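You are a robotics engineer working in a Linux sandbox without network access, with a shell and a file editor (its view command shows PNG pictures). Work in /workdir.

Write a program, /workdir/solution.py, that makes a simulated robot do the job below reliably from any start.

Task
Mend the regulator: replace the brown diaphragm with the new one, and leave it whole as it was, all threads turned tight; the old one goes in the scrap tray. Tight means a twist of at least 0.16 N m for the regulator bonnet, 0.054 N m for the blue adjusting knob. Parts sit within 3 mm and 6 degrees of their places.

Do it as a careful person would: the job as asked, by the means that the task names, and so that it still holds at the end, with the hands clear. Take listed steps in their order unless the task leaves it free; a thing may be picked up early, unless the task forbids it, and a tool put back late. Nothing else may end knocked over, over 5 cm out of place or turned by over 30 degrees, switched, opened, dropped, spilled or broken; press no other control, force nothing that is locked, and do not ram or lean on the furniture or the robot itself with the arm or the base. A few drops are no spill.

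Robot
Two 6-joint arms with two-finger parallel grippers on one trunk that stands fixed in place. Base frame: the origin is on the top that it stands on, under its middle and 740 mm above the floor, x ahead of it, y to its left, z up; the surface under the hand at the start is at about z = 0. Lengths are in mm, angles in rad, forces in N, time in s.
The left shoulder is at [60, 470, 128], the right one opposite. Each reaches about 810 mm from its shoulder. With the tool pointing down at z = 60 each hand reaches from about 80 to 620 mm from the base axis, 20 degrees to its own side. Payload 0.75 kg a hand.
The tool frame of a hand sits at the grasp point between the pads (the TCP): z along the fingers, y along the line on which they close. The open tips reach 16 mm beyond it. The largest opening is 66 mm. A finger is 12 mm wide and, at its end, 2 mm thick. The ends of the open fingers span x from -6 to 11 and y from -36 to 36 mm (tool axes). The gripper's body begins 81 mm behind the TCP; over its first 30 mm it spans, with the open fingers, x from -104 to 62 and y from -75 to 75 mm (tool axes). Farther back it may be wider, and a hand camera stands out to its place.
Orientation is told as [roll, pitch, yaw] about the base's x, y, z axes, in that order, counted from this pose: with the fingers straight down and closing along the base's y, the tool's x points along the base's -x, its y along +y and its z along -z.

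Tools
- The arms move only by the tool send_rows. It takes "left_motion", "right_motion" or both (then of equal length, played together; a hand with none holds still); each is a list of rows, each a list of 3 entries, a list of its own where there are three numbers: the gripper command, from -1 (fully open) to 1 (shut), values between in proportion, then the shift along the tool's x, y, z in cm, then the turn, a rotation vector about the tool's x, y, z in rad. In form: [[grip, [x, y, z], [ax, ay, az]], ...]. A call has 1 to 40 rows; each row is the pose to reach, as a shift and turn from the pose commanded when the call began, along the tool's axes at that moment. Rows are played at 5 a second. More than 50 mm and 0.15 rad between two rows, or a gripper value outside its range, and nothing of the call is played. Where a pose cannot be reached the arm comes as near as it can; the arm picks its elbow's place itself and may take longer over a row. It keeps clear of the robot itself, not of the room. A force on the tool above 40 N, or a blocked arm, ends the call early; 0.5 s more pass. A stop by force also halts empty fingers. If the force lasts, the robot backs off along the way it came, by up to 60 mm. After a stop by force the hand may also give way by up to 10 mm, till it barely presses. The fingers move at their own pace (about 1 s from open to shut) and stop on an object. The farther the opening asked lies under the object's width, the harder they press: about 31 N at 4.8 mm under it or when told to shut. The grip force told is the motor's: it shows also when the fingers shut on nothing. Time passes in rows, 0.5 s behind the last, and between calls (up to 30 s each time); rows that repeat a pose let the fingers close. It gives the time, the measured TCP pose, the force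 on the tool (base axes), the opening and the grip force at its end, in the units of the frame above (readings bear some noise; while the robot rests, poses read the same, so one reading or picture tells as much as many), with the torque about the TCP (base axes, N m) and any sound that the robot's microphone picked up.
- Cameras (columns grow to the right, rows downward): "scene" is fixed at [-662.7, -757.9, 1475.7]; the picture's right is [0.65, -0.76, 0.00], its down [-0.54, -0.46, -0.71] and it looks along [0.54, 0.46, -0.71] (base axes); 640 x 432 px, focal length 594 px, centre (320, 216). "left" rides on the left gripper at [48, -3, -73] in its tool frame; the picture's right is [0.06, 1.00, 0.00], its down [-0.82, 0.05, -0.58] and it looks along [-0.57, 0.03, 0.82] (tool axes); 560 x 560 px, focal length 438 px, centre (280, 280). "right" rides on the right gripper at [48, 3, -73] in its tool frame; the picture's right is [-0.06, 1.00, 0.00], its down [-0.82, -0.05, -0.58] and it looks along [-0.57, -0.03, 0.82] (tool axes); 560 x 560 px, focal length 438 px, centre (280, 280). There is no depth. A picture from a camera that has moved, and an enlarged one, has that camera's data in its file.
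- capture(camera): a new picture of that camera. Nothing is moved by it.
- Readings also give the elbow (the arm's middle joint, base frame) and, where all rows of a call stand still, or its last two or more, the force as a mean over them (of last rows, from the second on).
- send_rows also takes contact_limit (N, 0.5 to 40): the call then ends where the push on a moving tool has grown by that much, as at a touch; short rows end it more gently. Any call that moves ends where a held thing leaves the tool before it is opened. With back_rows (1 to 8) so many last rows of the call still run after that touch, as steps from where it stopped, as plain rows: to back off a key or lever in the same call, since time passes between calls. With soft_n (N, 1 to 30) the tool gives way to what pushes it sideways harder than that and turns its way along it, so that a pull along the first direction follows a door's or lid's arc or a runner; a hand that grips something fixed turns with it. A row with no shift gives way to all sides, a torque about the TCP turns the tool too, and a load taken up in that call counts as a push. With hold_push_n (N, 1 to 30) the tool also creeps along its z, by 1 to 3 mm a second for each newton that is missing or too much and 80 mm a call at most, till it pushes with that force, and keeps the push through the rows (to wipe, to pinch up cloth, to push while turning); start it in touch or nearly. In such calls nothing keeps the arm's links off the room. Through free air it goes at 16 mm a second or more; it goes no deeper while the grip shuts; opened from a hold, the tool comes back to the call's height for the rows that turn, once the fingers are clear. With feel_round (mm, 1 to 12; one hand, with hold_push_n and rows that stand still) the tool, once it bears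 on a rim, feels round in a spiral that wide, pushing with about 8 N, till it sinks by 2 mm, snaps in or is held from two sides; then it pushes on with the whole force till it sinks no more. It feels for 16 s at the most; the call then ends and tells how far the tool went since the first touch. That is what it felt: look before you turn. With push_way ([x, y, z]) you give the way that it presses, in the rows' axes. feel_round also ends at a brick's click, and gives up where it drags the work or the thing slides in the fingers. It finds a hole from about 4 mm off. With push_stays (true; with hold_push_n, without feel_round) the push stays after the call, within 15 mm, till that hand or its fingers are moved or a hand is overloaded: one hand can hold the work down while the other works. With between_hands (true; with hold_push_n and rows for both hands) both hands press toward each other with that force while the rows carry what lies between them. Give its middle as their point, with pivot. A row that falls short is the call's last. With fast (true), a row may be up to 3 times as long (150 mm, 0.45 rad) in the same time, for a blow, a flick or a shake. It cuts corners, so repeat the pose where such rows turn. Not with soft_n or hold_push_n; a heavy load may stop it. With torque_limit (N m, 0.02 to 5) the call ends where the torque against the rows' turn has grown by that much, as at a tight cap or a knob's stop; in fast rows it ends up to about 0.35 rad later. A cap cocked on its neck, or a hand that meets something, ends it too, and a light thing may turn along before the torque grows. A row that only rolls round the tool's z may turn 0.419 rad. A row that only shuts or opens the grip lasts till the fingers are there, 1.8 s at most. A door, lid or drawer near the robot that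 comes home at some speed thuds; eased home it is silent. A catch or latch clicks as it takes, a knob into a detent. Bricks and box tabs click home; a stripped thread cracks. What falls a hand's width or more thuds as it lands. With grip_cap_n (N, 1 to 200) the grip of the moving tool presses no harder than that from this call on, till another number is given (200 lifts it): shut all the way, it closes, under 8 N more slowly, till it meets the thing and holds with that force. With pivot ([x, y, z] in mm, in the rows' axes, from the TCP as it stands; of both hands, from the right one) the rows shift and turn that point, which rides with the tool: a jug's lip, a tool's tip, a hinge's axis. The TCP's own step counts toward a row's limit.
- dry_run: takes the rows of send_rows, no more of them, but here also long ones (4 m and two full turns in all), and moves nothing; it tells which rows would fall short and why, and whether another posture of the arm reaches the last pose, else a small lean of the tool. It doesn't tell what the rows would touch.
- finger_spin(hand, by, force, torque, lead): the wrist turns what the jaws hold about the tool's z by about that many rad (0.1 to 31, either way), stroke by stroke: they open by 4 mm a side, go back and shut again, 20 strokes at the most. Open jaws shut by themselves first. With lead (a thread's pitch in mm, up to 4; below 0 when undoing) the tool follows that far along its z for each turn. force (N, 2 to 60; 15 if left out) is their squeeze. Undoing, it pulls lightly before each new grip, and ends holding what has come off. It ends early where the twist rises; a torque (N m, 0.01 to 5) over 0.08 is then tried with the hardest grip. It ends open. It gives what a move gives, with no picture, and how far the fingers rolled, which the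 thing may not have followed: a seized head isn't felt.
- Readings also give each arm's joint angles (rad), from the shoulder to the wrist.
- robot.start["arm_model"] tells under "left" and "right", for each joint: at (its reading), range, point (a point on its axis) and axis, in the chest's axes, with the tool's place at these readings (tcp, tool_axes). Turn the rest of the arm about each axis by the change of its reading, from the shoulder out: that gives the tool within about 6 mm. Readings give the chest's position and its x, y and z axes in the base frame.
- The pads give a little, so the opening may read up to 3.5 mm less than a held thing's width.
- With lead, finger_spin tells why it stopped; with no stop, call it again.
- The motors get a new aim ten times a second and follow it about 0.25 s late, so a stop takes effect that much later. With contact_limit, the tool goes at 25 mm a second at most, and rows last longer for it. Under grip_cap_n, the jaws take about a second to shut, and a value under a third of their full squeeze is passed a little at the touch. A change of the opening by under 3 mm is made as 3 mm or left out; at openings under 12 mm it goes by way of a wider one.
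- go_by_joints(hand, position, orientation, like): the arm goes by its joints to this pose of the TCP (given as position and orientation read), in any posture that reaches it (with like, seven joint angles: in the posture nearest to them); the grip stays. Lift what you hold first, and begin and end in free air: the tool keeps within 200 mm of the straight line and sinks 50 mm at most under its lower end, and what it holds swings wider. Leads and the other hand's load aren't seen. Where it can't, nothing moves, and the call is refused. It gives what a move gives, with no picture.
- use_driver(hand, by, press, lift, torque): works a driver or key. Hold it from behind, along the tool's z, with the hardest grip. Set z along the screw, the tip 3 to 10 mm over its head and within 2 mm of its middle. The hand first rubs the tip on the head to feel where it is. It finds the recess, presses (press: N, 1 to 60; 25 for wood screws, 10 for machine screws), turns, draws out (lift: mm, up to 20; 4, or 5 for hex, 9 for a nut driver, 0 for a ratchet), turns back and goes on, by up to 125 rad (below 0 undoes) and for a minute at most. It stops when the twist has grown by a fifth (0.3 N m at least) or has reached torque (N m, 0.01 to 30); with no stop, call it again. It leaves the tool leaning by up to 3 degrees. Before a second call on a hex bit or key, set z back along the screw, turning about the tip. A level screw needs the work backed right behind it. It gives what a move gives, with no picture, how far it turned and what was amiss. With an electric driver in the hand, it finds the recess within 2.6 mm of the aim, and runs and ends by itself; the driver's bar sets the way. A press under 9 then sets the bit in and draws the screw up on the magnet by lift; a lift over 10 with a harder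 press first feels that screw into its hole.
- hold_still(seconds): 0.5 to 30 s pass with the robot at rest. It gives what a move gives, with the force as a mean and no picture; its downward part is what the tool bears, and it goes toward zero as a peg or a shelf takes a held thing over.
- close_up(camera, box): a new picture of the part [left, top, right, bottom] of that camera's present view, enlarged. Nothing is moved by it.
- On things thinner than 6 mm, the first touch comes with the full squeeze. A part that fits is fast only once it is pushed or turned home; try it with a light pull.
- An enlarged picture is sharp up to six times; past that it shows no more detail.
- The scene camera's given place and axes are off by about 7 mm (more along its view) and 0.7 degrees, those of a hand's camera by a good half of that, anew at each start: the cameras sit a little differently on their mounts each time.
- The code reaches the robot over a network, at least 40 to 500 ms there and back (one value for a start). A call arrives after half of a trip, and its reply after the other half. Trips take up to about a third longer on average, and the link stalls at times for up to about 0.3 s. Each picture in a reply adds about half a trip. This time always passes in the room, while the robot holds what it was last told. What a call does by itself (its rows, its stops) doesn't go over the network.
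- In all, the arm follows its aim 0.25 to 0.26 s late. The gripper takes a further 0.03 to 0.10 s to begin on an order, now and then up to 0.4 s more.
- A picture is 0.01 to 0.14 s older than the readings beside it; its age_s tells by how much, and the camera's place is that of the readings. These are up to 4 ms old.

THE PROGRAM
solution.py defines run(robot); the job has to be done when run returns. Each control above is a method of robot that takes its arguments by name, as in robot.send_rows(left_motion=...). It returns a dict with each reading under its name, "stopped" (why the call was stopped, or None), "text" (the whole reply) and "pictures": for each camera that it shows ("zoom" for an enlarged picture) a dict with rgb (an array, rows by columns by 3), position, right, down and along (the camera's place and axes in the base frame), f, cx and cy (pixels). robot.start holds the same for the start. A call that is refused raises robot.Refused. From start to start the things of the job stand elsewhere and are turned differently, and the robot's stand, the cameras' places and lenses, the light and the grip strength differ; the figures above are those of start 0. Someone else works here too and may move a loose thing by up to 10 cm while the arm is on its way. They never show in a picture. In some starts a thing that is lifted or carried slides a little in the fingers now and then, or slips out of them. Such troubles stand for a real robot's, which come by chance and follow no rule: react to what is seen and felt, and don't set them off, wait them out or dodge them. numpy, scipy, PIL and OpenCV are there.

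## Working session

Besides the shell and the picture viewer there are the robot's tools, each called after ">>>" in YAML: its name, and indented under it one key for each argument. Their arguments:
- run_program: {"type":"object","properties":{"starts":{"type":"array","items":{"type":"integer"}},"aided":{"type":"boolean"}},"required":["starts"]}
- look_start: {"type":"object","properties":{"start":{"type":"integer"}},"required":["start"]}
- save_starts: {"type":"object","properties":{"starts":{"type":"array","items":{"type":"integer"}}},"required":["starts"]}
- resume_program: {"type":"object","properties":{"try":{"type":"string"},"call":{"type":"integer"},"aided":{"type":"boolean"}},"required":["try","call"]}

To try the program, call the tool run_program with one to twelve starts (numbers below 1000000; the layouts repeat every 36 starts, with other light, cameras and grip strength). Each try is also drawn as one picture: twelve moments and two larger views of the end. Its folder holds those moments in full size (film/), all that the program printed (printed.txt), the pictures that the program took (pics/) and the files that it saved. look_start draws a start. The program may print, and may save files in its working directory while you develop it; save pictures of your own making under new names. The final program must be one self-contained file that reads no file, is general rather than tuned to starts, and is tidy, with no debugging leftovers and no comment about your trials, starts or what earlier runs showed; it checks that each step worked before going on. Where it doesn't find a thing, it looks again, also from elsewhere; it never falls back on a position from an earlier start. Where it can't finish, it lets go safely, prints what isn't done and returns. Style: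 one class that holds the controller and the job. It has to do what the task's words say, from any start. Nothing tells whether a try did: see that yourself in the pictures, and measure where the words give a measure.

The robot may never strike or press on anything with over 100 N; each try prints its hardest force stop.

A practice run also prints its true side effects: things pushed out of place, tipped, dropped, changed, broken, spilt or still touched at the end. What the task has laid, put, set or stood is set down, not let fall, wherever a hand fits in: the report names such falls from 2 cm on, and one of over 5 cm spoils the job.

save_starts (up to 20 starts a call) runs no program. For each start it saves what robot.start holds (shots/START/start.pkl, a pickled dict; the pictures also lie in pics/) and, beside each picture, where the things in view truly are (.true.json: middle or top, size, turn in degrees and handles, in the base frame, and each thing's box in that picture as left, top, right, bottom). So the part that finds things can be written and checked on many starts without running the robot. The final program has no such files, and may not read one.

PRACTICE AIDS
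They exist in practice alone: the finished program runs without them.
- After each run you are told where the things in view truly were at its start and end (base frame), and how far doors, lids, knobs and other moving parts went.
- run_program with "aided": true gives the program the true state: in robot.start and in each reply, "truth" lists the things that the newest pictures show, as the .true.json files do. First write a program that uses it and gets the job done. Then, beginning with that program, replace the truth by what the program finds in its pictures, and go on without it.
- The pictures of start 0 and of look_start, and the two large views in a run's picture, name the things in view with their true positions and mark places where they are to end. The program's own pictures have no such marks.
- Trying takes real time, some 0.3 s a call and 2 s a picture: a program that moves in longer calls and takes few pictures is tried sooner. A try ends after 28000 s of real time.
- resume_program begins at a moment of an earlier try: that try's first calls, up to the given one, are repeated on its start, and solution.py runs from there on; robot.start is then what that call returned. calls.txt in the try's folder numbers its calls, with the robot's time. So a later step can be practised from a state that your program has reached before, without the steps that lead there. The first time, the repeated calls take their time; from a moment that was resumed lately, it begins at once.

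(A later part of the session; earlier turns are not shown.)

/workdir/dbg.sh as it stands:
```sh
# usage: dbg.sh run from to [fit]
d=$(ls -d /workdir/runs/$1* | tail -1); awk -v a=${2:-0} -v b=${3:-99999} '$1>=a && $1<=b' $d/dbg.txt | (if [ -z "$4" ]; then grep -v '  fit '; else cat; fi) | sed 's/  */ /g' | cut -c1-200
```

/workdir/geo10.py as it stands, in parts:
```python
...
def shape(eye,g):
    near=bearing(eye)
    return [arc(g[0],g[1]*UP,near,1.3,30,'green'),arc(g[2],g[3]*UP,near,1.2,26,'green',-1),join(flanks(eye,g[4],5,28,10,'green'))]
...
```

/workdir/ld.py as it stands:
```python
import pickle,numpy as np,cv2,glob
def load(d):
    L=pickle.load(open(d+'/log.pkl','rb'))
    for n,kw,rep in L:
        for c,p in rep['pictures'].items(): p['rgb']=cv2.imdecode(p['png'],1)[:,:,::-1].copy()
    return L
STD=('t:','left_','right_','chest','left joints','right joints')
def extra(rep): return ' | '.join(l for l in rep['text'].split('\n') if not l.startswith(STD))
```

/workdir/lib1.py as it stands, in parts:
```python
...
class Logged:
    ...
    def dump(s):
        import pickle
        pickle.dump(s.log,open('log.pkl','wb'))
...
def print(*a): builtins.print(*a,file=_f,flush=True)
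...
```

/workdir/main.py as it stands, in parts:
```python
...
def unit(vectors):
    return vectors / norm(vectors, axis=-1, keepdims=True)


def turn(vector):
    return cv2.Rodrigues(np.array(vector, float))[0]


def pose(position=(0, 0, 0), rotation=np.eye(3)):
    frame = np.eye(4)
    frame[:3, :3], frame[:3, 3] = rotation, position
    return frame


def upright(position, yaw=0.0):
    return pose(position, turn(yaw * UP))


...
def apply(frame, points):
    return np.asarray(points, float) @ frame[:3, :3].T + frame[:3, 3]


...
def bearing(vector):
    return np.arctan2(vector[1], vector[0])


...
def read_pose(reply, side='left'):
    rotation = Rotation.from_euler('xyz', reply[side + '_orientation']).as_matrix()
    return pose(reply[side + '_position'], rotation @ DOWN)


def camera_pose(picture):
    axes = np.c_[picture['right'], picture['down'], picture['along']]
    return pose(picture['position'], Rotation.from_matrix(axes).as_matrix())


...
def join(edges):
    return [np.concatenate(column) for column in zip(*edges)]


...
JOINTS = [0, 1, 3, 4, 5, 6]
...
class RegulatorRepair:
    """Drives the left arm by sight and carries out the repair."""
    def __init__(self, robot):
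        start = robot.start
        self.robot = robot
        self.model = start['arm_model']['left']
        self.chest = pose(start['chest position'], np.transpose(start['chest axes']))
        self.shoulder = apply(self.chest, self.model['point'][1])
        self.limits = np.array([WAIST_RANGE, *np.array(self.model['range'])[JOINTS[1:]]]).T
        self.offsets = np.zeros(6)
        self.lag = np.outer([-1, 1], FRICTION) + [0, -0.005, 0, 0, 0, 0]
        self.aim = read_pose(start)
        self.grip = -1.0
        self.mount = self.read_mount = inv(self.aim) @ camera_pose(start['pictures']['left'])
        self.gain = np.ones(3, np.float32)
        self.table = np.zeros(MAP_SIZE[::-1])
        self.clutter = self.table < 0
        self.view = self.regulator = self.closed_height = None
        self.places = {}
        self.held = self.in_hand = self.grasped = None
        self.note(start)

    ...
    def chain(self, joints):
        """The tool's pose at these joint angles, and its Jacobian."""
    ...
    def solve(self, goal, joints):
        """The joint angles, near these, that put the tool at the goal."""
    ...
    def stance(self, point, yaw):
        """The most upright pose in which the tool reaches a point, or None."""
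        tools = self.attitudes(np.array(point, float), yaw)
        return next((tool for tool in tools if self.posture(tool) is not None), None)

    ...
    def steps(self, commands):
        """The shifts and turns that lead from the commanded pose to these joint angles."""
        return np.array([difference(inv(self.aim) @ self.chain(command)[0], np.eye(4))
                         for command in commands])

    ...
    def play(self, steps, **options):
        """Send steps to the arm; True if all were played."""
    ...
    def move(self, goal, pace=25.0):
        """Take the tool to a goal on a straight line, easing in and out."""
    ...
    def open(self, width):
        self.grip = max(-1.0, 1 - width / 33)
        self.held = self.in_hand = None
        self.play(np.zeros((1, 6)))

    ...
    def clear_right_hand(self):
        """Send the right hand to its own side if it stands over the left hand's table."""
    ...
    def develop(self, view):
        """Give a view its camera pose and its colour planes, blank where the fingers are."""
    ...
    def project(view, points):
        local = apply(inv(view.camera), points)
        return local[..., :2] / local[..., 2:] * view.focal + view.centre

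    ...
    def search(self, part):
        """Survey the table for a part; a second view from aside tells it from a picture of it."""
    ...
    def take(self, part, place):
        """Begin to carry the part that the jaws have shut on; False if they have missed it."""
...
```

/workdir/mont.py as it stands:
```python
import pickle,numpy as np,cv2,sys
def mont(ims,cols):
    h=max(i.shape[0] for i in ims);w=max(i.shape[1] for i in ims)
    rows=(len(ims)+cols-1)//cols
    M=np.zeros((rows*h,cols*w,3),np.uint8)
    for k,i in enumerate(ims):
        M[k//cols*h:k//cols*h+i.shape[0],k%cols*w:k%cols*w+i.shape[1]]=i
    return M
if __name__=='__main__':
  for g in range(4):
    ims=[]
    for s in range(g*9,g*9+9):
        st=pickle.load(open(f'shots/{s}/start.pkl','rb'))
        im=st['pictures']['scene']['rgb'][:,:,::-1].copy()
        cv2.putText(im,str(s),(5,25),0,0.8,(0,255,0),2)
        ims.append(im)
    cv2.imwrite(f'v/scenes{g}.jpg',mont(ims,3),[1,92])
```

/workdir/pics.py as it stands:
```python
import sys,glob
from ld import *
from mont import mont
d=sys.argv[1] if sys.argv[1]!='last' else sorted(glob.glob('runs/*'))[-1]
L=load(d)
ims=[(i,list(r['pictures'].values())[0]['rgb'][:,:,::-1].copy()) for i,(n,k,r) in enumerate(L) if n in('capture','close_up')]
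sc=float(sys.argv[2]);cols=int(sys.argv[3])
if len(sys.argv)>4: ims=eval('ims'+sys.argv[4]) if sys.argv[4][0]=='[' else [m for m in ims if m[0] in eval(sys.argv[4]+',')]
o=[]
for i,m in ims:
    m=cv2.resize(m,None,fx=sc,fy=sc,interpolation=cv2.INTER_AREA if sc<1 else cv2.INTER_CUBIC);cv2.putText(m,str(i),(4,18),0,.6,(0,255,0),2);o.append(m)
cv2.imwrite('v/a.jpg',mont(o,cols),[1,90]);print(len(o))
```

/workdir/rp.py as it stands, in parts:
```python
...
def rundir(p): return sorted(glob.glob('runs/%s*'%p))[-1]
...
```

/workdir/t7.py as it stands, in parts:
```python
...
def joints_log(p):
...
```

```bash
cd /workdir && cat > t8.py <<'E'
import sys,numpy as np
from t7 import *
L=load(rundir('030_start4'))
J={o['i']:o for o in joints_log('030_start4')}
f=lambda v:' '.join('%5.1f'%x for x in v*1e3)
prev=None
for i in range(299,331):
    if i in J:
        r=L[i][2];q=np.take(r['left_joint angles'],M.JOINTS)
        if prev is not None: print(i,'rep moved',f(q-prev),'| derived moved',f(J[i]['q1']-J[i]['q0']),'| rep-derived',f(q-J[i]['q1']),r['left_position'],r['left_orientation'])
        prev=q
print(L[310][2]['text'])
E
python3 t8.py
```

```text
300 rep moved  -2.0   1.0   0.0   0.0   0.0   0.0 | derived moved  -0.3   2.9  -0.8  -2.1  -1.0   0.6 | rep-derived  -1.2  -0.4   0.9   0.4  -0.7  -0.0 [300.9, 119.2, 90.3] [0.042, -0.023, -0.014]
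302 rep moved   0.0   9.0  -2.0  -3.0  -9.0   0.0 | derived moved  -0.7   8.9  -0.7  -2.9  -9.9  -1.3 | rep-derived  -0.5  -0.3  -0.4   0.3   0.2   1.3 [302.6, 118.1, 86.7] [0.042, -0.026, -0.016]
303 rep moved   0.0   5.0   0.0  -5.0   7.0   1.0 | derived moved  -0.2   2.7   2.3  -4.4   6.7   1.4 | rep-derived  -0.3   2.0  -2.7  -0.3   0.5   0.9 [302.2, 120.4, 85.0] [0.054, -0.023, -0.016]
304 rep moved   0.0  -3.0   0.0   8.0   2.0  -3.0 | derived moved   0.9  -0.9  -3.6   8.3   3.6  -2.4 | rep-derived  -1.2  -0.1   0.9  -0.6  -1.1   0.2 [300.8, 119.0, 86.3] [0.049, -0.017, -0.016]
305 rep moved   0.0   0.0   0.0  -5.0  -2.0  -7.0 | derived moved  -1.2  -1.4   1.9  -3.9  -3.1  -8.7 | rep-derived   0.0   1.3  -1.0  -1.8  -0.0   2.0 [301.9, 119.6, 86.4] [0.049, -0.021, -0.025]
306 rep moved   0.0  -2.0   0.0   0.0   0.0   2.0 | derived moved   0.9  -0.6   0.3  -1.7  -0.6   3.5 | rep-derived  -0.8  -0.1  -1.2  -0.1   0.6   0.5 [301.9, 119.5, 86.6] [0.049, -0.023, -0.023]
307 rep moved   0.0   0.0   0.0   4.0  -2.0   3.0 | derived moved   0.4   0.5  -0.9   3.7  -0.7   5.0 | rep-derived  -1.2  -0.6  -0.3   0.2  -0.7  -1.5 [301.4, 118.7, 86.6] [0.046, -0.021, -0.017]
308 rep moved   0.0   2.0   0.0  -7.0  -1.0   5.0 | derived moved  -1.1   1.1  -0.1  -6.2  -1.3   2.2 | rep-derived  -0.1   0.3  -0.2  -0.6  -0.4   1.2 [302.9, 119.4, 86.2] [0.049, -0.026, -0.016]
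309 rep moved   0.0   0.0   0.0   5.0   7.0   0.0 | derived moved   0.7   0.0   0.4   4.0   7.0   3.0 | rep-derived  -0.8   0.3  -0.6   0.3  -0.4  -1.8 [301.2, 120.1, 86.1] [0.053, -0.019, -0.012]
310 rep moved   0.0   0.0   0.0   2.0  -4.0   0.0 | derived moved   0.0   1.8  -2.9   2.3  -2.2  -0.8 | rep-derived  -0.8  -1.5   2.3   0.0  -2.2  -1.0 [301.5, 118.8, 86.1] [0.049, -0.019, -0.012]
311 rep moved   0.0   0.0  -2.0   0.0   2.0  -3.0 | derived moved  -0.4  -1.3   1.6   0.4  -1.4  -6.5 | rep-derived  -0.4  -0.2  -1.4  -0.4   1.2   2.5 [301.5, 119.0, 86.2] [0.048, -0.019, -0.018]
312 rep moved   0.0   0.0   0.0  -2.0   3.0   7.0 | derived moved   0.7   0.4  -0.0  -3.2   5.0   9.8 | rep-derived  -1.1  -0.6  -1.4   0.8  -0.8  -0.3 [301.2, 120.0, 86.1] [0.054, -0.019, -0.01]
313 rep moved   0.0   0.0   0.0  -4.0  -8.0   0.0 | derived moved  -0.5  -0.2   0.9  -2.3 -10.5  -1.3 | rep-derived  -0.7  -0.4  -2.3  -0.9   1.7   1.0 [302.7, 118.8, 85.9] [0.047, -0.026, -0.012]
314 rep moved   0.0   0.0   0.0   4.0   0.0  -9.0 | derived moved   0.0   0.3  -0.5   3.1   0.8  -6.2 | rep-derived  -0.7  -0.6  -1.7  -0.0   0.9  -1.8 [302.2, 118.5, 85.9] [0.046, -0.023, -0.017]
315 rep moved   0.0   0.0   0.0   3.0   5.0   7.0 | derived moved   0.6  -0.1  -1.3   2.1   6.4   6.6 | rep-derived  -1.2  -0.6  -0.5   0.9  -0.5  -1.4 [301.2, 118.9, 86.3] [0.049, -0.019, -0.01]
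317 rep moved   0.0   0.0   0.0  -1.0   0.0  -9.0 | derived moved  -0.9  -0.0   0.0   1.5   0.7  -9.5 | rep-derived  -0.3  -0.5  -0.5  -1.6  -1.2  -0.9 [301.2, 119.1, 86.3] [0.049, -0.017, -0.018]
318 rep moved   0.0   2.0   0.0   0.0   5.0   0.0 | derived moved  -0.3   0.4   1.0  -0.3   4.4  -1.2 | rep-derived  -0.1   1.1  -1.5  -1.2  -0.6   0.3 [300.7, 120.2, 85.9] [0.054, -0.014, -0.019]
319 rep moved   0.0   0.0   0.0  -9.0   0.0   4.0 | derived moved   0.6   0.5  -0.8 -10.8  -0.5   4.6 | rep-derived  -0.6   0.6  -0.7   0.6  -0.2  -0.3 [302.4, 120.9, 86.0] [0.059, -0.023, -0.019]
320 rep moved   0.0   0.0   0.0  10.0  -5.0   0.0 | derived moved  -0.3   0.3  -0.6  11.2  -4.6  -1.3 | rep-derived  -0.4   0.3  -0.1  -0.6  -0.5   1.0 [301.3, 118.9, 85.9] [0.049, -0.017, -0.016]
321 rep moved   0.0   0.0   0.0  -1.0   0.0   7.0 | derived moved   0.1  -0.5   0.5  -1.5  -0.7   8.7 | rep-derived  -0.5   0.8  -0.5  -0.1   0.2  -0.7 [301.5, 119.0, 86.0] [0.049, -0.019, -0.008]
322 rep moved   0.0   0.0  -1.0   0.0   0.0   0.0 | derived moved  -0.1   0.3  -0.8   0.0   0.5  -0.1 | rep-derived  -0.4   0.5  -0.7  -0.1  -0.3  -0.6 [301.6, 118.9, 86.1] [0.049, -0.019, -0.008]
323 rep moved   0.0   0.0   0.0  -2.0   3.0  -7.0 | derived moved  -0.3   0.3  -1.2  -0.2   4.1  -8.4 | rep-derived  -0.1   0.1   0.5  -1.9  -1.4   0.8 [301.5, 119.4, 86.3] [0.052, -0.017, -0.016]
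324 rep moved   0.0   0.0   0.0   0.0   2.0   0.0 | derived moved  -0.2   0.1  -0.4  -0.0   0.4  -0.2 | rep-derived   0.1   0.1   0.9  -1.9   0.2   1.0 [301.6, 119.4, 86.4] [0.052, -0.017, -0.016]
325 rep moved   0.0   0.0   0.0  -2.0   0.0  -4.0 | derived moved   0.6   0.4  -0.9  -3.0   0.9  -1.3 | rep-derived  -0.6  -0.3   1.8  -0.9  -0.7  -1.7 [301.9, 119.5, 86.5] [0.054, -0.019, -0.019]
326 rep moved   0.0   5.0   0.0   5.0   0.0 -10.0 | derived moved   0.3   2.9   2.7   2.8  -1.5  -9.7 | rep-derived  -0.8   1.8  -1.0   1.3   0.8  -2.1 [301.0, 119.7, 84.5] [0.056, -0.014, -0.028]
327 rep moved   0.0  -4.0   0.0  -7.0  -5.0  10.0 | derived moved   0.2  -1.5  -1.6  -5.2  -4.9   9.2 | rep-derived  -1.0  -0.6   0.6  -0.4   0.7  -1.3 [302.6, 118.9, 85.6] [0.052, -0.023, -0.021]
328 rep moved   0.0   0.0   0.0   4.0   5.0   4.0 | derived moved  -0.1   0.4  -1.2   3.1   7.7   2.5 | rep-derived  -0.9  -1.0   1.8   0.5  -2.0   0.2 [301.5, 119.6, 85.8] [0.056, -0.017, -0.017]
329 rep moved   0.0   0.0  -2.0   0.0   2.0   0.0 | derived moved  -0.1  -0.0  -1.4   0.0   1.4  -0.1 | rep-derived  -0.9  -1.0   1.2   0.4  -1.4   0.3 [301.6, 119.5, 86.2] [0.056, -0.017, -0.017]
330 rep moved   0.0   0.0   0.0   0.0   0.0   0.0 | derived moved  -0.6  -0.7   0.7   1.1  -1.7  -1.0 | rep-derived  -0.3  -0.2   0.5  -0.7   0.3   1.2 [301.7, 119.4, 86.3] [0.054, -0.017, -0.017]
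t: 493.0
left_position: [301.5, 118.8, 86.1]
left_orientation: [0.049, -0.019, -0.012]
left_wrist_force: [-1.7, 3.2, -0.5]
left_ft_torque: [0.32, 0.06, -0.03]
left_finger_gap: 13.2
left_gripper_force: 33.0
left_joint angles: [0.988, 0.323, 0.0, 1.616, -0.045, 1.232, 0.991]
left_elbow: [143.9, 343.0, 393.8]
right_position: [278.6, -471.6, 292.5]
right_orientation: [0.005, 0.012, 0.003]
right_wrist_force: [-0.6, -0.2, -0.3]
right_ft_torque: [0.0, 0.02, 0.04]
right_finger_gap: 66.0
right_gripper_force: 0.1
right_joint angles: [-0.01, -0.431, 0.0, 1.777, 0.005, 1.808, -0.014]
right_elbow: [-11.0, -469.0, 424.9]
left joints allow a turn about the tool's z of: [4.014, -1.92]
chest position: [0.1, 0.0, 127.9]
chest axes: [[1.0, 0.0, 0.0], [0.0, 1.0, 0.0], [0.0, 0.0, 1.0]]
```

```bash
cd /workdir && cat > dev/id1.py <<'E'

def run(robot):
    import pickle
    j=RegulatorRepair(robot)
    j.clear_right_hand()
    j.move(j.stance([250,200,280],0))
    j.move(j.stance([300,120,190],0))
    out=[]
    def cmd(c,n=1,c0=None):
        q0=j.joints.copy();p0=read_pose(j.reply);c0=j.solve(j.aim,q0)
        j.play(j.steps(np.linspace(c0,c,n+1)[1:]))
        out.append(dict(c0=c0,c=c.copy(),q0=q0,q1=j.joints.copy(),n=n,p0=p0,p1=read_pose(j.reply),J=j.chain(q0)[1],rep=np.take(j.reply['left_joint angles'],JOINTS),tag=tag))
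    tag='centre'
    base=j.joints.copy();c=base+j.lag.mean(0);res=[]
    for k in range(4):
        s=(-1)**k
        cmd(c+s*0.04*np.array([1,1,-1,1,1,1]),6);res.append(out[-1]['c']-j.joints)
    cen=np.mean(res,0);print('centre',cen*1e3,'res',(np.array(res)*1e3).round(1))
    cmd(base+cen,6)
    for i in (0,3,4,1):
        for n in (1,3):
            sizes={0:(2,3.5,5,8,12),3:(5,7,10,14,20),4:(5,7,10,14,20),1:(12,15,18,22,28)}[i]
            for d in sizes:
                for s in (1,1,-1,-1):
                    tag=(i,n,d*s)
                    c=j.joints+cen;c[i]+=s*d/1000
                    cmd(c,n)
    pickle.dump((cen,out),open('id.pkl','wb'))
E
cat main.py dev/id1.py > solution.py
```

```text
(no output)
```

>>> run_program:
  starts: [4,9]
  aided: true

```text
start 4: the program ran to its end; ended at 190 s after 168 calls; force stops 0; side effects: none; picture: runs/031_start4/film.png
truly, at the start (base frame, mm): new diaphragm middle [342.0, -29.0, 9.0], turned 39.0 degrees; regulator bonnet middle [300.0, 120.0, 84.0], turned -90.0 degrees; blue adjusting knob middle [300.0, 120.0, 129.0], turned -90.0 degrees; scrap tray top [218.0, -81.0, 4.0], turned -68.0 degrees; scrap tray middle [218.0, -81.0, 15.0], turned -68.0 degrees; leaflet middle [629.0, 160.0, 133.0], turned -90.0 degrees; work gloves middle [568.0, 526.0, 13.0], turned -170.0 degrees; blue hose plug middle [418.0, -355.0, 9.0], turned -90.0 degrees
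truly, at the end (base frame, mm): new diaphragm middle [342.0, -29.0, 9.0], turned 39.0 degrees; regulator bonnet middle [300.0, 120.0, 84.0], turned -90.0 degrees; blue adjusting knob middle [300.0, 120.0, 129.0], turned -90.0 degrees; scrap tray top [218.0, -81.0, 4.0], turned -68.0 degrees; scrap tray middle [218.0, -81.0, 15.0], turned -68.0 degrees; red hose middle [325.0, -487.0, 5.0]; red hose plug middle [418.0, -415.0, 9.0], turned -90.0 degrees; leaflet middle [629.0, 160.0, 133.0], turned -90.0 degrees; red hose plug middle [418.0, -560.0, 9.0], turned -90.0 degrees; blue hose plug middle [418.0, -355.0, 9.0], turned -90.0 degrees
centre [-3.78745356 -8.19998853 -1.09712066  9.59570747 -0.57655129 -5.6023024 ] res [[ -3.5   2.   -5.   16.7  -0.6  -6.4]
 [ -6.6 -19.4   4.    5.9  -0.7  -4.9]
 [  1.    3.   -7.5  10.6   1.5   0.3]
 [ -6.1 -18.4   4.    5.2  -2.6 -11.3]]

start 9: the program ran to its end; ended at 196 s after 168 calls; force stops 0; side effects: none; picture: runs/031_start9/film.png
truly, at the start (base frame, mm): new diaphragm middle [152.0, -41.0, 9.0], turned 156.0 degrees; regulator bonnet middle [200.0, 120.0, 84.0], turned -90.0 degrees; blue adjusting knob middle [200.0, 120.0, 129.0], turned -90.0 degrees; scrap tray top [141.0, -166.0, 4.0], turned -29.0 degrees; leaflet middle [413.0, 178.0, 133.0], turned -86.0 degrees; scrap tray middle [141.0, -166.0, 15.0], turned -29.0 degrees; work gloves middle [468.0, 526.0, 13.0], turned -170.0 degrees; blue hose plug middle [318.0, -355.0, 9.0], turned -90.0 degrees
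truly, at the end (base frame, mm): new diaphragm middle [152.0, -41.0, 9.0], turned 156.0 degrees; regulator bonnet middle [200.0, 120.0, 84.0], turned -90.0 degrees; blue adjusting knob middle [200.0, 120.0, 129.0], turned -90.0 degrees; scrap tray top [141.0, -166.0, 4.0], turned -29.0 degrees; leaflet middle [413.0, 178.0, 133.0], turned -86.0 degrees; red hose plug middle [318.0, -415.0, 9.0], turned -90.0 degrees; red hose middle [225.0, -487.0, 5.0]; red hose plug middle [318.0, -560.0, 9.0], turned -90.0 degrees; blue hose plug middle [318.0, -355.0, 9.0], turned -90.0 degrees; hose chart middle [580.0, -650.0, 148.0], turned -90.0 degrees; scrap tray middle [141.0, -166.0, 15.0], turned -29.0 degrees
centre [-2.35858049 -9.04140729  2.54683525  4.50410824 -1.89922201 -3.82895964] res [[ -2.2   3.4  -5.7   6.4   2.6  -3.9]
 [ -2.5 -23.3  11.9  -0.4  -8.1  -3.6]
 [  0.1   5.7  -8.7   9.8   5.2  -1.7]
 [ -4.8 -21.9  12.8   2.3  -7.3  -6.1]]
```

```bash
cd /workdir && cat > dev/rd2.py <<'E'
import pickle,sys,glob,numpy as np
for d in sorted(glob.glob('runs/%s_*'%sys.argv[1])):
    cen,out=pickle.load(open(d+'/id.pkl','rb'));print(d)
    tab={}
    for o in out:
        if isinstance(o['tag'],str): continue
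        i,n,dd=o['tag']
        a=o['J'][:3,i];dp=o['p1'][:3,3]-o['p0'][:3,3]
        m=a@dp/(a@a)*1e3
        tab.setdefault((i,n),{}).setdefault(abs(dd),[]).append('%5.1f%s'%(m,'*' if np.linalg.norm(dp-a*m/1e3)>.5 else ' '))
    for k,v in tab.items(): print(k,' | '.join('%4.1f:'%d+''.join(x) for d,x in v.items()))
E
python3 dev/rd2.py 031
```

```text
runs/031_start4
(0, 1)  2.0:  0.6*  0.1   0.0   0.0  |  3.5:  2.3   0.3   0.0  -1.0  |  5.0:  3.0   2.5  -1.0  -1.1  |  8.0:  5.6   5.4  -7.8  -7.1  | 12.0: 10.2   6.7  -9.4  -8.1 
(0, 3)  2.0:  0.0   0.1   0.5  -0.1  |  3.5:  3.1   2.9  -0.5   0.0  |  5.0:  2.6   2.5  -0.8  -0.2  |  8.0:  5.5   5.2  -3.4  -4.1  | 12.0: 10.4   9.5 -11.5  -7.8 
(3, 1)  5.0:  2.2  -0.0  -0.7  -0.4  |  7.0:  2.6  -0.0  -1.1  -0.0  | 10.0:  2.1   9.9  -9.8 -10.2  | 14.0: 10.5*  9.5  -9.1  -9.8  | 20.0: 15.7  13.9*-17.4*-17.6 
(3, 3)  5.0:  1.8  -0.0  -1.1   0.0  |  7.0:  1.6   0.4  -1.1  -3.2  | 10.0:  2.1  -0.0  -9.5 -10.2  | 14.0: 12.9  11.8*-11.3  -9.4  | 20.0: 15.0  12.5*-17.3 -10.9 
(4, 1)  5.0:  0.0   0.4  -0.0  -0.0  |  7.0:  2.8   0.0  -4.5  -3.8  | 10.0:  2.2   3.2 -10.7  -5.6  | 14.0: 12.3   8.3 -15.7  -9.0  | 20.0: 12.1  14.4 -18.3 -16.3 
(4, 3)  5.0:  3.5  -0.0  -0.2  -0.3  |  7.0:  2.7   0.2   0.9  -0.8  | 10.0:  1.8  -0.6  -7.5 -10.8  | 14.0:  4.9   6.2  -5.1 -10.7  | 20.0: 16.1  11.7 -14.6 -21.1 
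(1, 1) 12.0:  0.6*  4.3   0.1  -0.5  | 15.0:  5.0   4.6  -0.0  -0.5  | 18.0:  3.8*  5.8  -6.0  -7.2* | 22.0: 10.1  10.6  -7.6  -7.4  | 28.0: 12.2  13.9 -18.1 -14.4 
(1, 3) 12.0:  0.7*  2.9  -0.4  -0.8  | 15.0:  3.9   2.2  -2.8  -0.7  | 18.0:  4.0*  7.0* -3.4  -2.8  | 22.0: 13.9  11.0  -7.5  -9.0  | 28.0: 12.8* 14.8*-11.7 -12.9 
runs/031_start9
(0, 1)  2.0: -0.1*  0.0  -1.6   0.0  |  3.5:  0.0  -0.1  -0.3  -0.7  |  5.0:  2.5   0.0  -0.3  -2.1  |  8.0:  6.8   6.6  -6.5  -5.3  | 12.0: 12.4   9.8  -7.9  -8.6 
(0, 3)  2.0:  0.0   0.0   0.0  -0.1  |  3.5:  0.0   0.2  -0.1  -0.4  |  5.0:  1.8   0.5  -2.7  -3.9  |  8.0:  5.1*  4.7  -5.7  -6.3  | 12.0:  8.3*  8.5  -8.1  -6.4 
(3, 1)  5.0:  2.4   0.4  -3.6   1.7  |  7.0:  2.6   4.6  -3.6  -4.8  | 10.0:  2.9   6.8  -7.2  -2.1  | 14.0: 10.5*  9.2*-11.0 -11.1  | 20.0: 15.2  17.4 -15.7 -16.7 
(3, 3)  5.0:  3.1   0.4  -4.4* -4.4* |  7.0:  5.5   4.7  -4.9  -3.6  | 10.0:  2.9   4.2* -4.4  -7.2* | 14.0: 10.7  10.7 -13.2 -12.0  | 20.0: 17.7  14.0*-16.9 -18.4 
(4, 1)  5.0:  0.0   1.1  -3.7*  0.0  |  7.0:  0.7   0.7  -4.9*  0.0  | 10.0:  4.1*  3.0  -6.1  -5.1  | 14.0: 12.1* 10.2*-12.2 -12.5* | 20.0: 15.3* 12.6 -10.6  -9.9 
(4, 3)  5.0:  5.2   0.7  -0.0*  1.0  |  7.0:  6.6*  5.3*  1.5  -0.4  | 10.0:  1.1   6.5* -5.1  -4.3  | 14.0:  4.0   6.8* -3.0  -7.7  | 20.0: 13.6  18.3 -14.0 -16.5 
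(1, 1) 12.0:  0.2   0.4  -1.0  -3.6  | 15.0:  0.0*  0.9  -6.2* -6.3* | 18.0:  0.7   0.9  -6.9* -7.0  | 22.0:  8.0*  7.0*-10.3* -8.9* | 28.0: 12.8* 13.9*-18.8 -17.7 
(1, 3) 12.0:  1.2  -0.0  -1.6  -1.8  | 15.0:  3.6   2.5* -7.0* -8.0* | 18.0:  2.4   2.5  -9.5* -9.7  | 22.0:  8.2   7.6*-14.1*-12.5  | 28.0: 13.4  12.4 -20.3 -16.1*
```

```bash
cd /workdir && cat > t8.py <<'E'
import sys,numpy as np
from t7 import *
for p in ('030_start4','030_start9','030_start2','026_start8'):
    L=load(rundir(p))
    D=np.array([np.take(L[o['i']][2]['left_joint angles'],M.JOINTS)-o['q1'] for o in joints_log(p)])*1e3
    print(p,'mean',D.mean(0),'std',D.std(0),'max',abs(D).max(0))
E
python3 t8.py; grep -E "^ *[0-9]+ +[<>] " runs/030_start9/dbg.txt | sed 's/  */ /g' | cut -c1-110 | awk '$1>200' | grep -v "^ *[0-9]* < \(set_down\|bring\)" | head -90
```

```text
030_start4 mean [-0.3  0.3 -0.4 -0.1 -0.1 -0.3] std [ 0.7  0.8  1.2  0.9  1.1  1.1] max [ 2.0  4.6  9.6  2.5  6.0  3.1]
030_start9 mean [ 0.5  0.3 -0.7  0.1  0.4  0.5] std [ 0.8  0.8  1.0  0.9  0.9  1.1] max [ 3.3  2.7  5.5  2.7  3.5  3.5]
030_start2 mean [-0.4  0.7 -0.2 -0.1 -0.1 -0.5] std [ 1.0  0.9  1.0  0.8  0.9  1.3] max [ 3.7  2.5  3.2  2.3  2.7  4.3]
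026_start8 mean [-0.2 -0.5  0.5  0.1 -0.1  0.1] std [ 0.8  0.8  0.9  0.9  0.9  1.1] max [ 2.8  2.9  2.8  3.0  2.6  4.1]
 206 > release brown diaphragm t=400.8
 210 < release -> <[ 146.6 -170.4 4.5] t1.0 y-0> 
 210 < discard -> True 
 210 > bring new diaphragm g t=405.1
 210 > pick new diaphragm 0 t=405.1
 223 < pick -> True 
 225 > install new diaphragm t=423.4
 225 > park new diaphragm t=423.4
 230 > set_down new diaphragm <[230. -40. 0.] t0.0 y168> t=428.5
 238 > release new diaphragm t=436.4
 242 < release -> <[229.3 -36.4 0.2] t0.4 y168> 
 242 < park -> True 
 242 < install -> False 
 242 > pick new diaphragm 1 t=440.7
 264 < pick -> True 
 266 > install new diaphragm t=472.0
 284 > release new diaphragm t=491.4
 288 < release -> <[203. 122.9 61. ] t4.7 y1> 
 288 < install -> False 
 288 > pick new diaphragm 2 t=496.8
 299 < pick -> True 
 301 > install new diaphragm t=508.5
 373 > park new diaphragm t=570.7
 377 > set_down new diaphragm <[230. -40. 0.] t0.0 y-72> t=578.6
 384 > release new diaphragm t=585.4
 388 < release -> <[229.7 -39. -0.4] t0.6 y-71> 
 388 < park -> True 
 388 < install -> False 
 388 > pick new diaphragm 3 t=590.0
 406 < pick -> True 
 408 > install new diaphragm t=607.6
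 478 > release new diaphragm t=673.5
 482 < release -> <[203.2 121.9 56.9] t1.2 y0> 
 482 < install -> True 
 482 > bring spring g t=678.8
 482 > pick spring 0 t=678.8
 503 < pick -> True 
 505 > install spring t=705.9
 505 > park spring t=705.9
 510 > set_down spring <[150. 210. -0.] t0.0 y84> t=712.9
 515 > release spring t=718.2
 519 < release -> <[150.8 212.7 -0.6] t0.6 y84> 
 519 < park -> True 
 519 < install -> False 
 519 > pick spring 1 t=724.2
 529 < pick -> True 
 531 > install spring t=736.1
 552 > release spring t=762.4
 556 < release -> <[202.8 122.6 60.8] t0.8 y1> 
 556 < install -> True 
 556 > bring bonnet g t=768.4
 556 > pick bonnet 0 t=768.4
 566 > relocate bonnet t=786.2
 569 < relocate -> None 
 569 < pick -> False 
 569 > pick bonnet 1 t=791.2
 587 > relocate bonnet t=813.1
 590 < relocate -> None 
 590 < pick -> False 
 590 > pick bonnet 2 t=818.5
 599 > relocate bonnet t=835.3
 603 < relocate -> None 
 603 < pick -> False 
 603 > pick bonnet 3 t=844.7
 613 > relocate bonnet t=860.3
 616 < relocate -> None 
 616 < pick -> False 
 616 > pick bonnet 4 t=865.3
 626 > relocate bonnet t=880.7
 629 < relocate -> None 
 629 < pick -> False 
 629 > pick bonnet 5 t=886.1
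 639 > relocate bonnet t=904.1
 643 < relocate -> None 
 643 < pick -> False 
 643 > pick bonnet 6 t=913.2
 651 > relocate bonnet t=926.6
 654 < relocate -> None 
 654 < pick -> False 
 654 > pick bonnet 7 t=931.5
 665 > relocate bonnet t=947.6
 668 < relocate -> None 
 668 < pick -> False 
 668 > withdraw t=953.2
 669 < withdraw -> None 
```

```bash
cd /workdir && sh dbg.sh 030_start9 282 290 fit | cut -c1-160; sh dbg.sh 030_start9 556 590 fit | cut -c1-160; python3 pics.py runs/030_start9 0.9 3 288,293,482,561,565,586
```

```text
 282 TRUE new diaphragm [201.0, 120.0, 70.0] tilt 1 [61.0, 80.0]
 283 TRUE new diaphragm [200.0, 120.0, 69.0] tilt 1 [59.0, 78.0]
 283 creep 59.71 [-0.54 0.46 21.56] -> True n=3 at <[203.5 121.9 81. ] t1.1 y1> F[-2.5, 4.3, 1.8]
 284 fit part fit(<[203.7 122.9 59.8] t1.2 y1> 92 0.88)
 284 inspect -> True in_hand [-0.52 0.49 21.45] axis [ 0.3 -0.3] place <[203.7 122.9 59.8] t1.2 y1>
 284 > release new diaphragm t=491.4
 286 TRUE new diaphragm [200.0, 121.0, 66.0] tilt 0 [57.0, 75.0]
 287 move -> True n=1 at <[203.6 123.3 111.7] t1.5 y2> err [ 0.1 -1.6 0.8] F[0.4, -0.5, -7.2]
 288 fit part fit(<[203. 122.9 61. ] t4.7 y1> 83 0.56)
 288 detect view new diaphragm <[203.8 122.8 59.6] t1.3 y1> 40 -> <[203. 122.9 61. ] t4.7 y1> 
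 288 < release -> <[203. 122.9 61. ] t4.7 y1> 
 288 fit regula fit(<[203.5 122. 0.2] t0.0 y2> 56 0.98)
 288 site view -> <[203.5 122. 0.2] t0.0 y2> 
 288 < install -> False 
 288 > pick new diaphragm 2 t=496.8
 290 !! None every row is in reach
 290 admits <[202.2 122.3 83.4] t0.0 y2> -> True 
 290 grasp_pose new diaphragm <[203. 122.9 61. ] t4.7 y1> 2 -> <[202.2 122.3 83.4] t0.0 y2> 
 556 fit spring fit(<[202.8 122.6 60.8] t0.8 y1> 63 0.83)
 556 detect view spring <[203. 122.4 60.8] t0.4 y1> 40 -> <[202.8 122.6 60.8] t0.8 y1> 
 556 < release -> <[202.8 122.6 60.8] t0.8 y1> 
 556 fit regula fit(<[203.2 121.7 0.1] t0.0 y2> 33 0.92)
 556 site view -> <[203.2 121.7 0.1] t0.0 y2> 
 556 < install -> True 
 556 < bring -> None 
 556 > bring bonnet g t=768.4
 556 > pick bonnet 0 t=768.4
 558 !! None every row is in reach
 558 admits <[139.8 271.2 53.5] t0.0 y-68> -> True 
 558 grasp_pose bonnet <[139.6 271.2 0.5] t0.2 y-68> 0 -> <[139.8 271.2 53.5] t0.0 y-68> 
 559 move -> True n=1 at <[140. 270.9 136.7] t0.9 y-68> err [-0.2 0.3 -2.2] F[3.7, -7.4, 1.2]
 560 fit bonnet fit(<[139.6 271.2 0.6] t0.3 y-68> 70 0.80)
 560 detect view bonnet <[139.6 271.2 0.5] t0.2 y-68> 40 -> <[139.6 271.2 0.6] t0.3 y-68> 
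 560 settle -> True n=0 at <[140. 270.9 136.7] t0.9 y-68> err [-0.2 0.4 -2.1] F[3.7, -7.4, 1.2]
 561 move -> True n=1 at <[141.2 270.5 55.9] t0.3 y-68> err [-1.4 0.7 -0.3] F[0.6, -0.5, 4.5]
 564 settle -> True n=3 at <[140. 271.9 52.8] t0.6 y-68> err [-0.2 -0.6 0.8] F[2.0, -2.8, -5.9]
 565 fit bonnet fit(<[140. 271.1 0.2] t0.2 y-68> 24 0.48)
 565 fit bonnet fit(<[135.5 285.5 0.7] t1.8 y0> 4 0.06)
 565 fit bonnet fit(<[130.7 278.3 0.2] t0.6 y0> 6 0.10)
 565 detect view bonnet <[139.6 271.2 0.6] t0.3 y-68> 40 -> None 
 566 move -> True n=1 at <[138.9 271.9 134.5] t0.7 y-68> err [ 1.4 -0.8 -0.7] F[0.2, -0.2, -6.4]
 566 > relocate bonnet t=786.2
 567 move -> True n=1 at <[136.3 272. 259.1] t0.3 y-68> err [ 2.5 -0. 0.9] F[-1.2, 5.9, -7.1]
 568 move -> True n=1 at <[ 99.4 363.3 300.2] t0.6 y-68> err [ 2.6 -1. 0.4] F[-0.3, -1.7, -5.9]
 569 fit bonnet fit(<[141.6 268.5 1.4] t2.5 y0> 74 0.84)
 569 detect view bonnet <[139.6 271.2 0.6] t0.3 y-68> 130 -> <[141.6 268.5 1.4] t2.5 y0> 
 569 < relocate -> None 
 569 < pick -> False 
 569 > pick bonnet 1 t=791.2
 571 !! None every row is in reach
 571 admits <[141.1 270.3 54.4] t0.0 y-33> -> True 
 571 grasp_pose bonnet <[141.6 268.5 1.4] t2.5 y0> 1 -> <[141.1 270.3 54.4] t0.0 y-33> 
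 572 move -> True n=1 at <[140.6 270.1 135. ] t0.2 y-34> err [0.5 0.2 0.3] F[0.0, 0.1, 4.5]
 573 fit bonnet fit(<[140.1 270.8 2. ] t0.6 y0> 67 0.76)
 573 detect view bonnet <[141.6 268.5 1.4] t2.5 y0> 40 -> <[140.1 270.8 2. ] t0.6 y0> 
 573 settle -> True n=0 at <[140.6 270.1 135. ] t0.2 y-34> err [-0.8 1. 0.9] F[0.0, 0.1, 4.5]
 574 move -> True n=1 at <[141.9 271.8 57.4] t0.4 y-33> err [-2.1 -0.7 -0.4] F[0.4, -0.6, 5.2]
 581 settle -> True n=7 at <[139.8 271. 54.9] t0.6 y-33> err [0. 0.2 0. ] F[0.3, 1.9, 0.5]
 582 fit bonnet fit(<[140.6 270.9 0.4] t0.7 y0> 38 0.62)
 582 detect view bonnet <[140.1 270.8 2. ] t0.6 y0> 40 -> <[140.6 270.9 0.4] t0.7 y0> 
 585 settle -> True n=3 at <[140.5 271.1 53.6] t1.0 y-34> err [-0.2 0.2 -0.2] F[1.8, -3.6, -5.3]
 586 fit bonnet fit(<[140.4 270.6 0.3] t0.8 y0> 33 0.59)
 586 fit bonnet fit(<[140.5 270.5 -1. ] t1.2 y0> 22 0.39)
 586 fit bonnet fit(<[129.6 270.3 -0.4] t0.9 y0> 8 0.11)
 586 detect view bonnet <[140.6 270.9 0.4] t0.7 y0> 40 -> None 
 587 move -> True n=1 at <[139.9 268.7 135.6] t0.9 y-34> err [ 0.8 1. -1. ] F[0.4, -0.2, -6.1]
 587 > relocate bonnet t=813.1
 588 move -> True n=1 at <[138.3 267.5 260.9] t0.1 y-34> err [ 1.6 1.2 -0.9] F[-2.0, 5.5, -7.3]
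 589 move -> True n=1 at <[102. 362.9 300.9] t0.4 y-68> err [ 0.7 -1. -0.3] F[1.4, -0.8, -4.9]
 590 fit bonnet fit(<[141.1 268.3 1.3] t2.5 y0> 73 0.83)
 590 detect view bonnet <[140.6 270.9 0.4] t0.7 y0> 130 -> <[141.1 268.3 1.3] t2.5 y0> 
 590 < relocate -> None 
 590 < pick -> False 
 590 > pick bonnet 2 t=818.5
4
```

View /workdir/v/a.jpg

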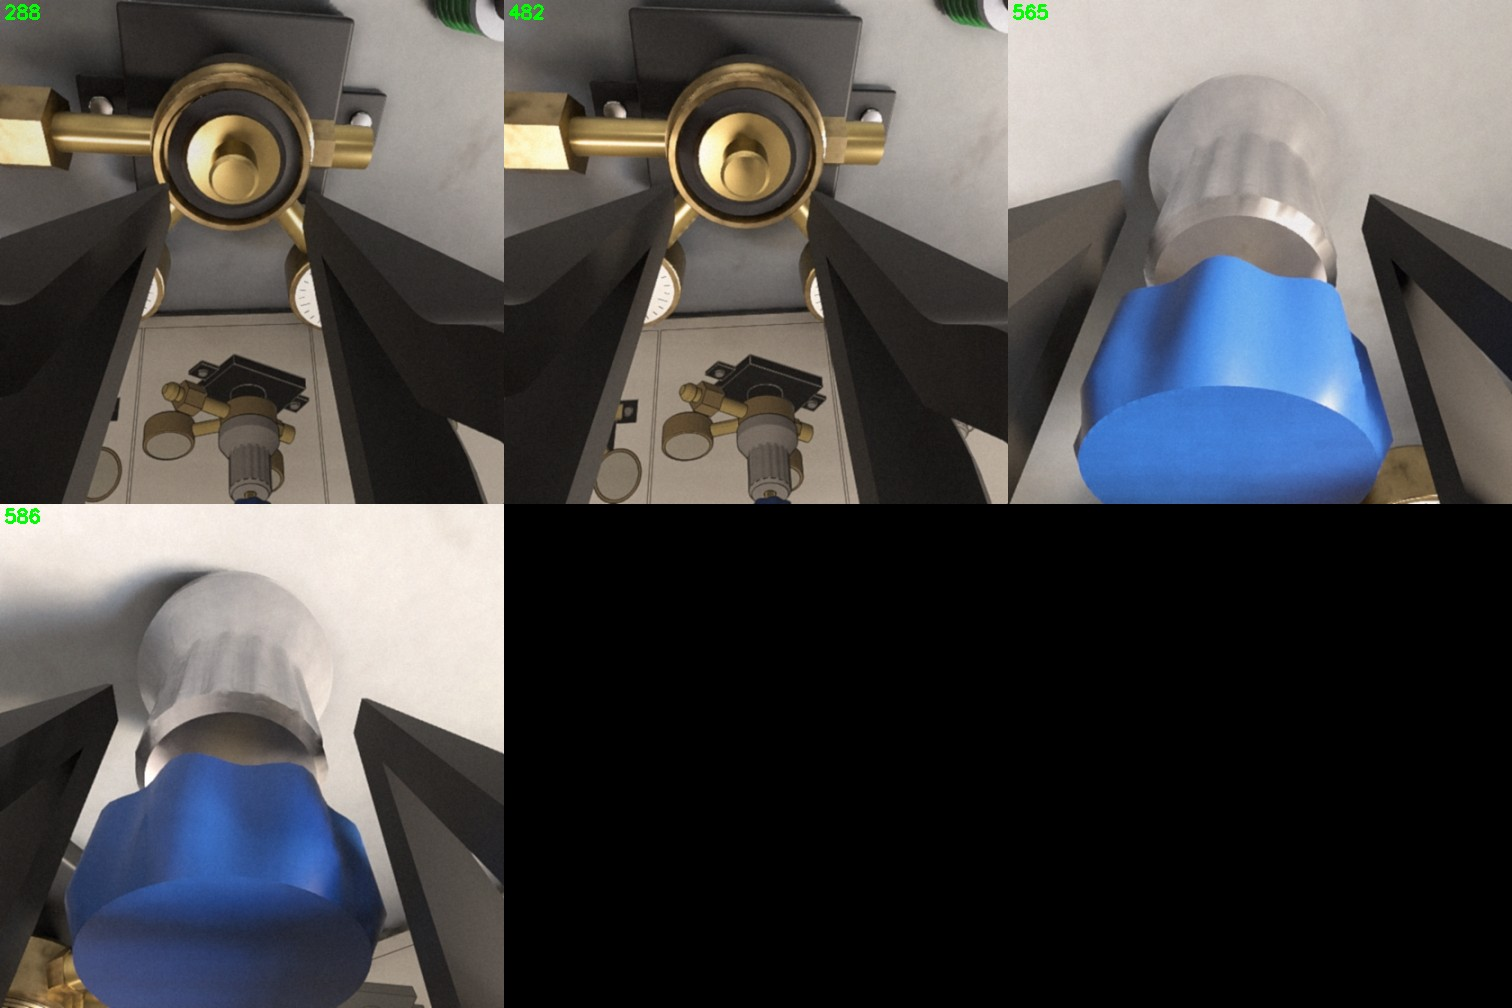

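```bash
cd /workdir && cat > bench.py <<'E'
# offline access to recorded views, with each run's calibration taken from its dbg.txt
import re,glob,numpy as np,cv2,functools
from ld import load
import main as M
from main import *
np.set_printoptions(suppress=True,precision=2,linewidth=200)
num=lambda s:np.array([float(x) for x in re.findall(r'-?\d+\.?\d*(?:e-?\d+)?',s)])
def frame_of(s):
    v=num(s);return upright(v[:3],np.radians(v[4]))
class Run:
    def __init__(s,p):
        s.dir=sorted(glob.glob('runs/%s'%p))[-1];s.L=load(s.dir);s.lines=open(s.dir+'/dbg.txt').read().split('\n');s.name=p
        class R: start=s.L[0][2]
        j=s.job=RegulatorRepair(R)
        l=next(l for l in s.lines if '< calibrate' in l)
        m=re.search(r'offsets (\[.*?\]) mount (\[.*?\]) reg (<.*?>) gain (\[.*?\])',l)
        j.offsets=np.radians(num(m[1]));d=num(m[2])
        j.mount=pose(j.read_mount[:3,3]+d[:3],turn(d[3:]/57)@j.read_mount[:3,:3])
        j.regulator=frame_of(m[3]);j.gain=np.float32(num(m[4]))
    def reply(s,i): return next(s.L[k][2] for k in range(i,-1,-1) if 'left_joint angles' in s.L[k][2])
    def view(s,i):
        p=s.L[i][2]['pictures']['left'];j=s.job;rep=s.reply(i)
        q=j.solve(camera_pose(p)@inv(j.read_mount),np.take(rep['left_joint angles'],JOINTS))
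        return j.develop(Record(rgb=p['rgb'],joints=q,gap=rep['left_finger_gap'],focal=p['f'],centre=np.array([p['cx'],p['cy']])-.5))
    def find(s,pat):
        return [(int(l.split()[0]),l) for l in s.lines if re.search(pat,l) and l.split()[0].isdigit()]
    def truth(s,i,name):
        for k in range(i,-1,-1):
            for t in s.L[k][2].get('truth',[]):
                if t['name']==name and 'centre' in t: return t
def draw(j,v,shape,frame,z=1,im=None,col=(0,255,0)):
    if im is None: im=cv2.resize(v.rgb[:,:,::-1],None,fx=z,fy=z,interpolation=cv2.INTER_CUBIC).copy()
    eye=apply(inv(frame),v.camera[:3,3])
    for p in j.project(v,apply(frame,shape(eye)[0])):
        cv2.circle(im,tuple(np.int32(np.round(((p+.5)*z-.5)*16))),22,col,-1,cv2.LINE_AA,4)
    return im
def sheet(ims,cols,fn='v/a.jpg',labels=None):
    ims=list(ims)
    if labels:
        for im,l in zip(ims,labels): cv2.putText(im,str(l),(4,16),0,.55,(0,0,255),2)
    ims+=[np.zeros_like(ims[0])]*(-len(ims)%cols)
    cv2.imwrite(fn,np.vstack([np.hstack(ims[k:k+cols]) for k in range(0,len(ims),cols)]),[1,88])
E
cat > t9.py <<'E'
from bench import *
# radial edge energy of near-side circles on the bonnet, over views with a well-known pose
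E=[];rs=np.arange(12,33,.25);zs=np.arange(-2,104,.5)
for p in ('030_start9','030_start4','030_start2','027_start3','026_start8','027_start5'):
    R=Run(p);j=R.job
    for i,l in R.find(r'detect view bonnet.* 40 -> <')[:3]:
        v=R.view(i);f=frame_of(l.split('->')[1]);eye=apply(inv(f),v.camera[:3,3])
        g=cv2.GaussianBlur(v.rgb.astype(np.float32).mean(2),(0,0),.8);gx,gy=cv2.Sobel(g,-1,1,0),cv2.Sobel(g,-1,0,1)
        a=bearing(eye)+np.linspace(-1.25,1.25,41)
        P=np.stack(np.broadcast_arrays(rs[:,None,None]*np.cos(a),rs[:,None,None]*np.sin(a),zs[None,:,None]),-1)
        px=j.project(v,apply(f,P));t=unit(np.gradient(px,axis=2));c=np.moveaxis(px,-1,0)[::-1]
        e=np.sqrt(abs(-map_coordinates(gx,c,order=1)*t[...,1]+map_coordinates(gy,c,order=1)*t[...,0])).mean(2)
        E.append(e/e.mean());print(p,i,eye)
E=np.mean(E,0)
pk=(E==maximum_filter(E,(9,9)))&(E>1.45)
for a,b in sorted(zip(*np.nonzero(pk)),key=lambda ab:ab[1]): print(rs[a],zs[b],round(E[a,b],2))
cv2.imwrite('v/a.jpg',cv2.resize(np.uint8(np.clip(E.T[::-1]*90,0,255)),None,fx=3,fy=4,interpolation=cv2.INTER_NEAREST))
E
python3 t9.py
```

```text
030_start9 132 [-48.41   1.89 208.24]
030_start9 560 [-50.65   1.   206.83]
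030_start9 573 [-40.06  27.86 203.91]
030_start4 134 [-47.26  -2.85 210.87]
030_start2 116 [-50.91  -7.66 199.77]
027_start3 118 [-45.4    0.45 209.7 ]
027_start3 297 [-48.8  -14.88 208.07]
027_start3 304 [-48.21 -15.99 127.99]
026_start8 119 [-49.07  -3.13 215.46]
026_start8 252 [-53.8   -1.66 216.38]
026_start8 256 [-52.04  -2.78 134.17]
027_start5 124 [-38.85  -0.06 206.04]
32.25 4.5 1.57
29.75 8.0 1.94
32.25 9.0 1.59
12.0 23.5 1.47
32.75 25.0 1.54
19.75 26.5 1.55
12.75 28.0 1.5
32.0 31.0 1.5
13.25 46.0 1.61
14.75 49.5 1.62
19.5 61.0 1.97
17.0 64.5 2.07
18.75 72.5 1.63
19.75 77.5 1.7
18.0 100.5 1.8
```

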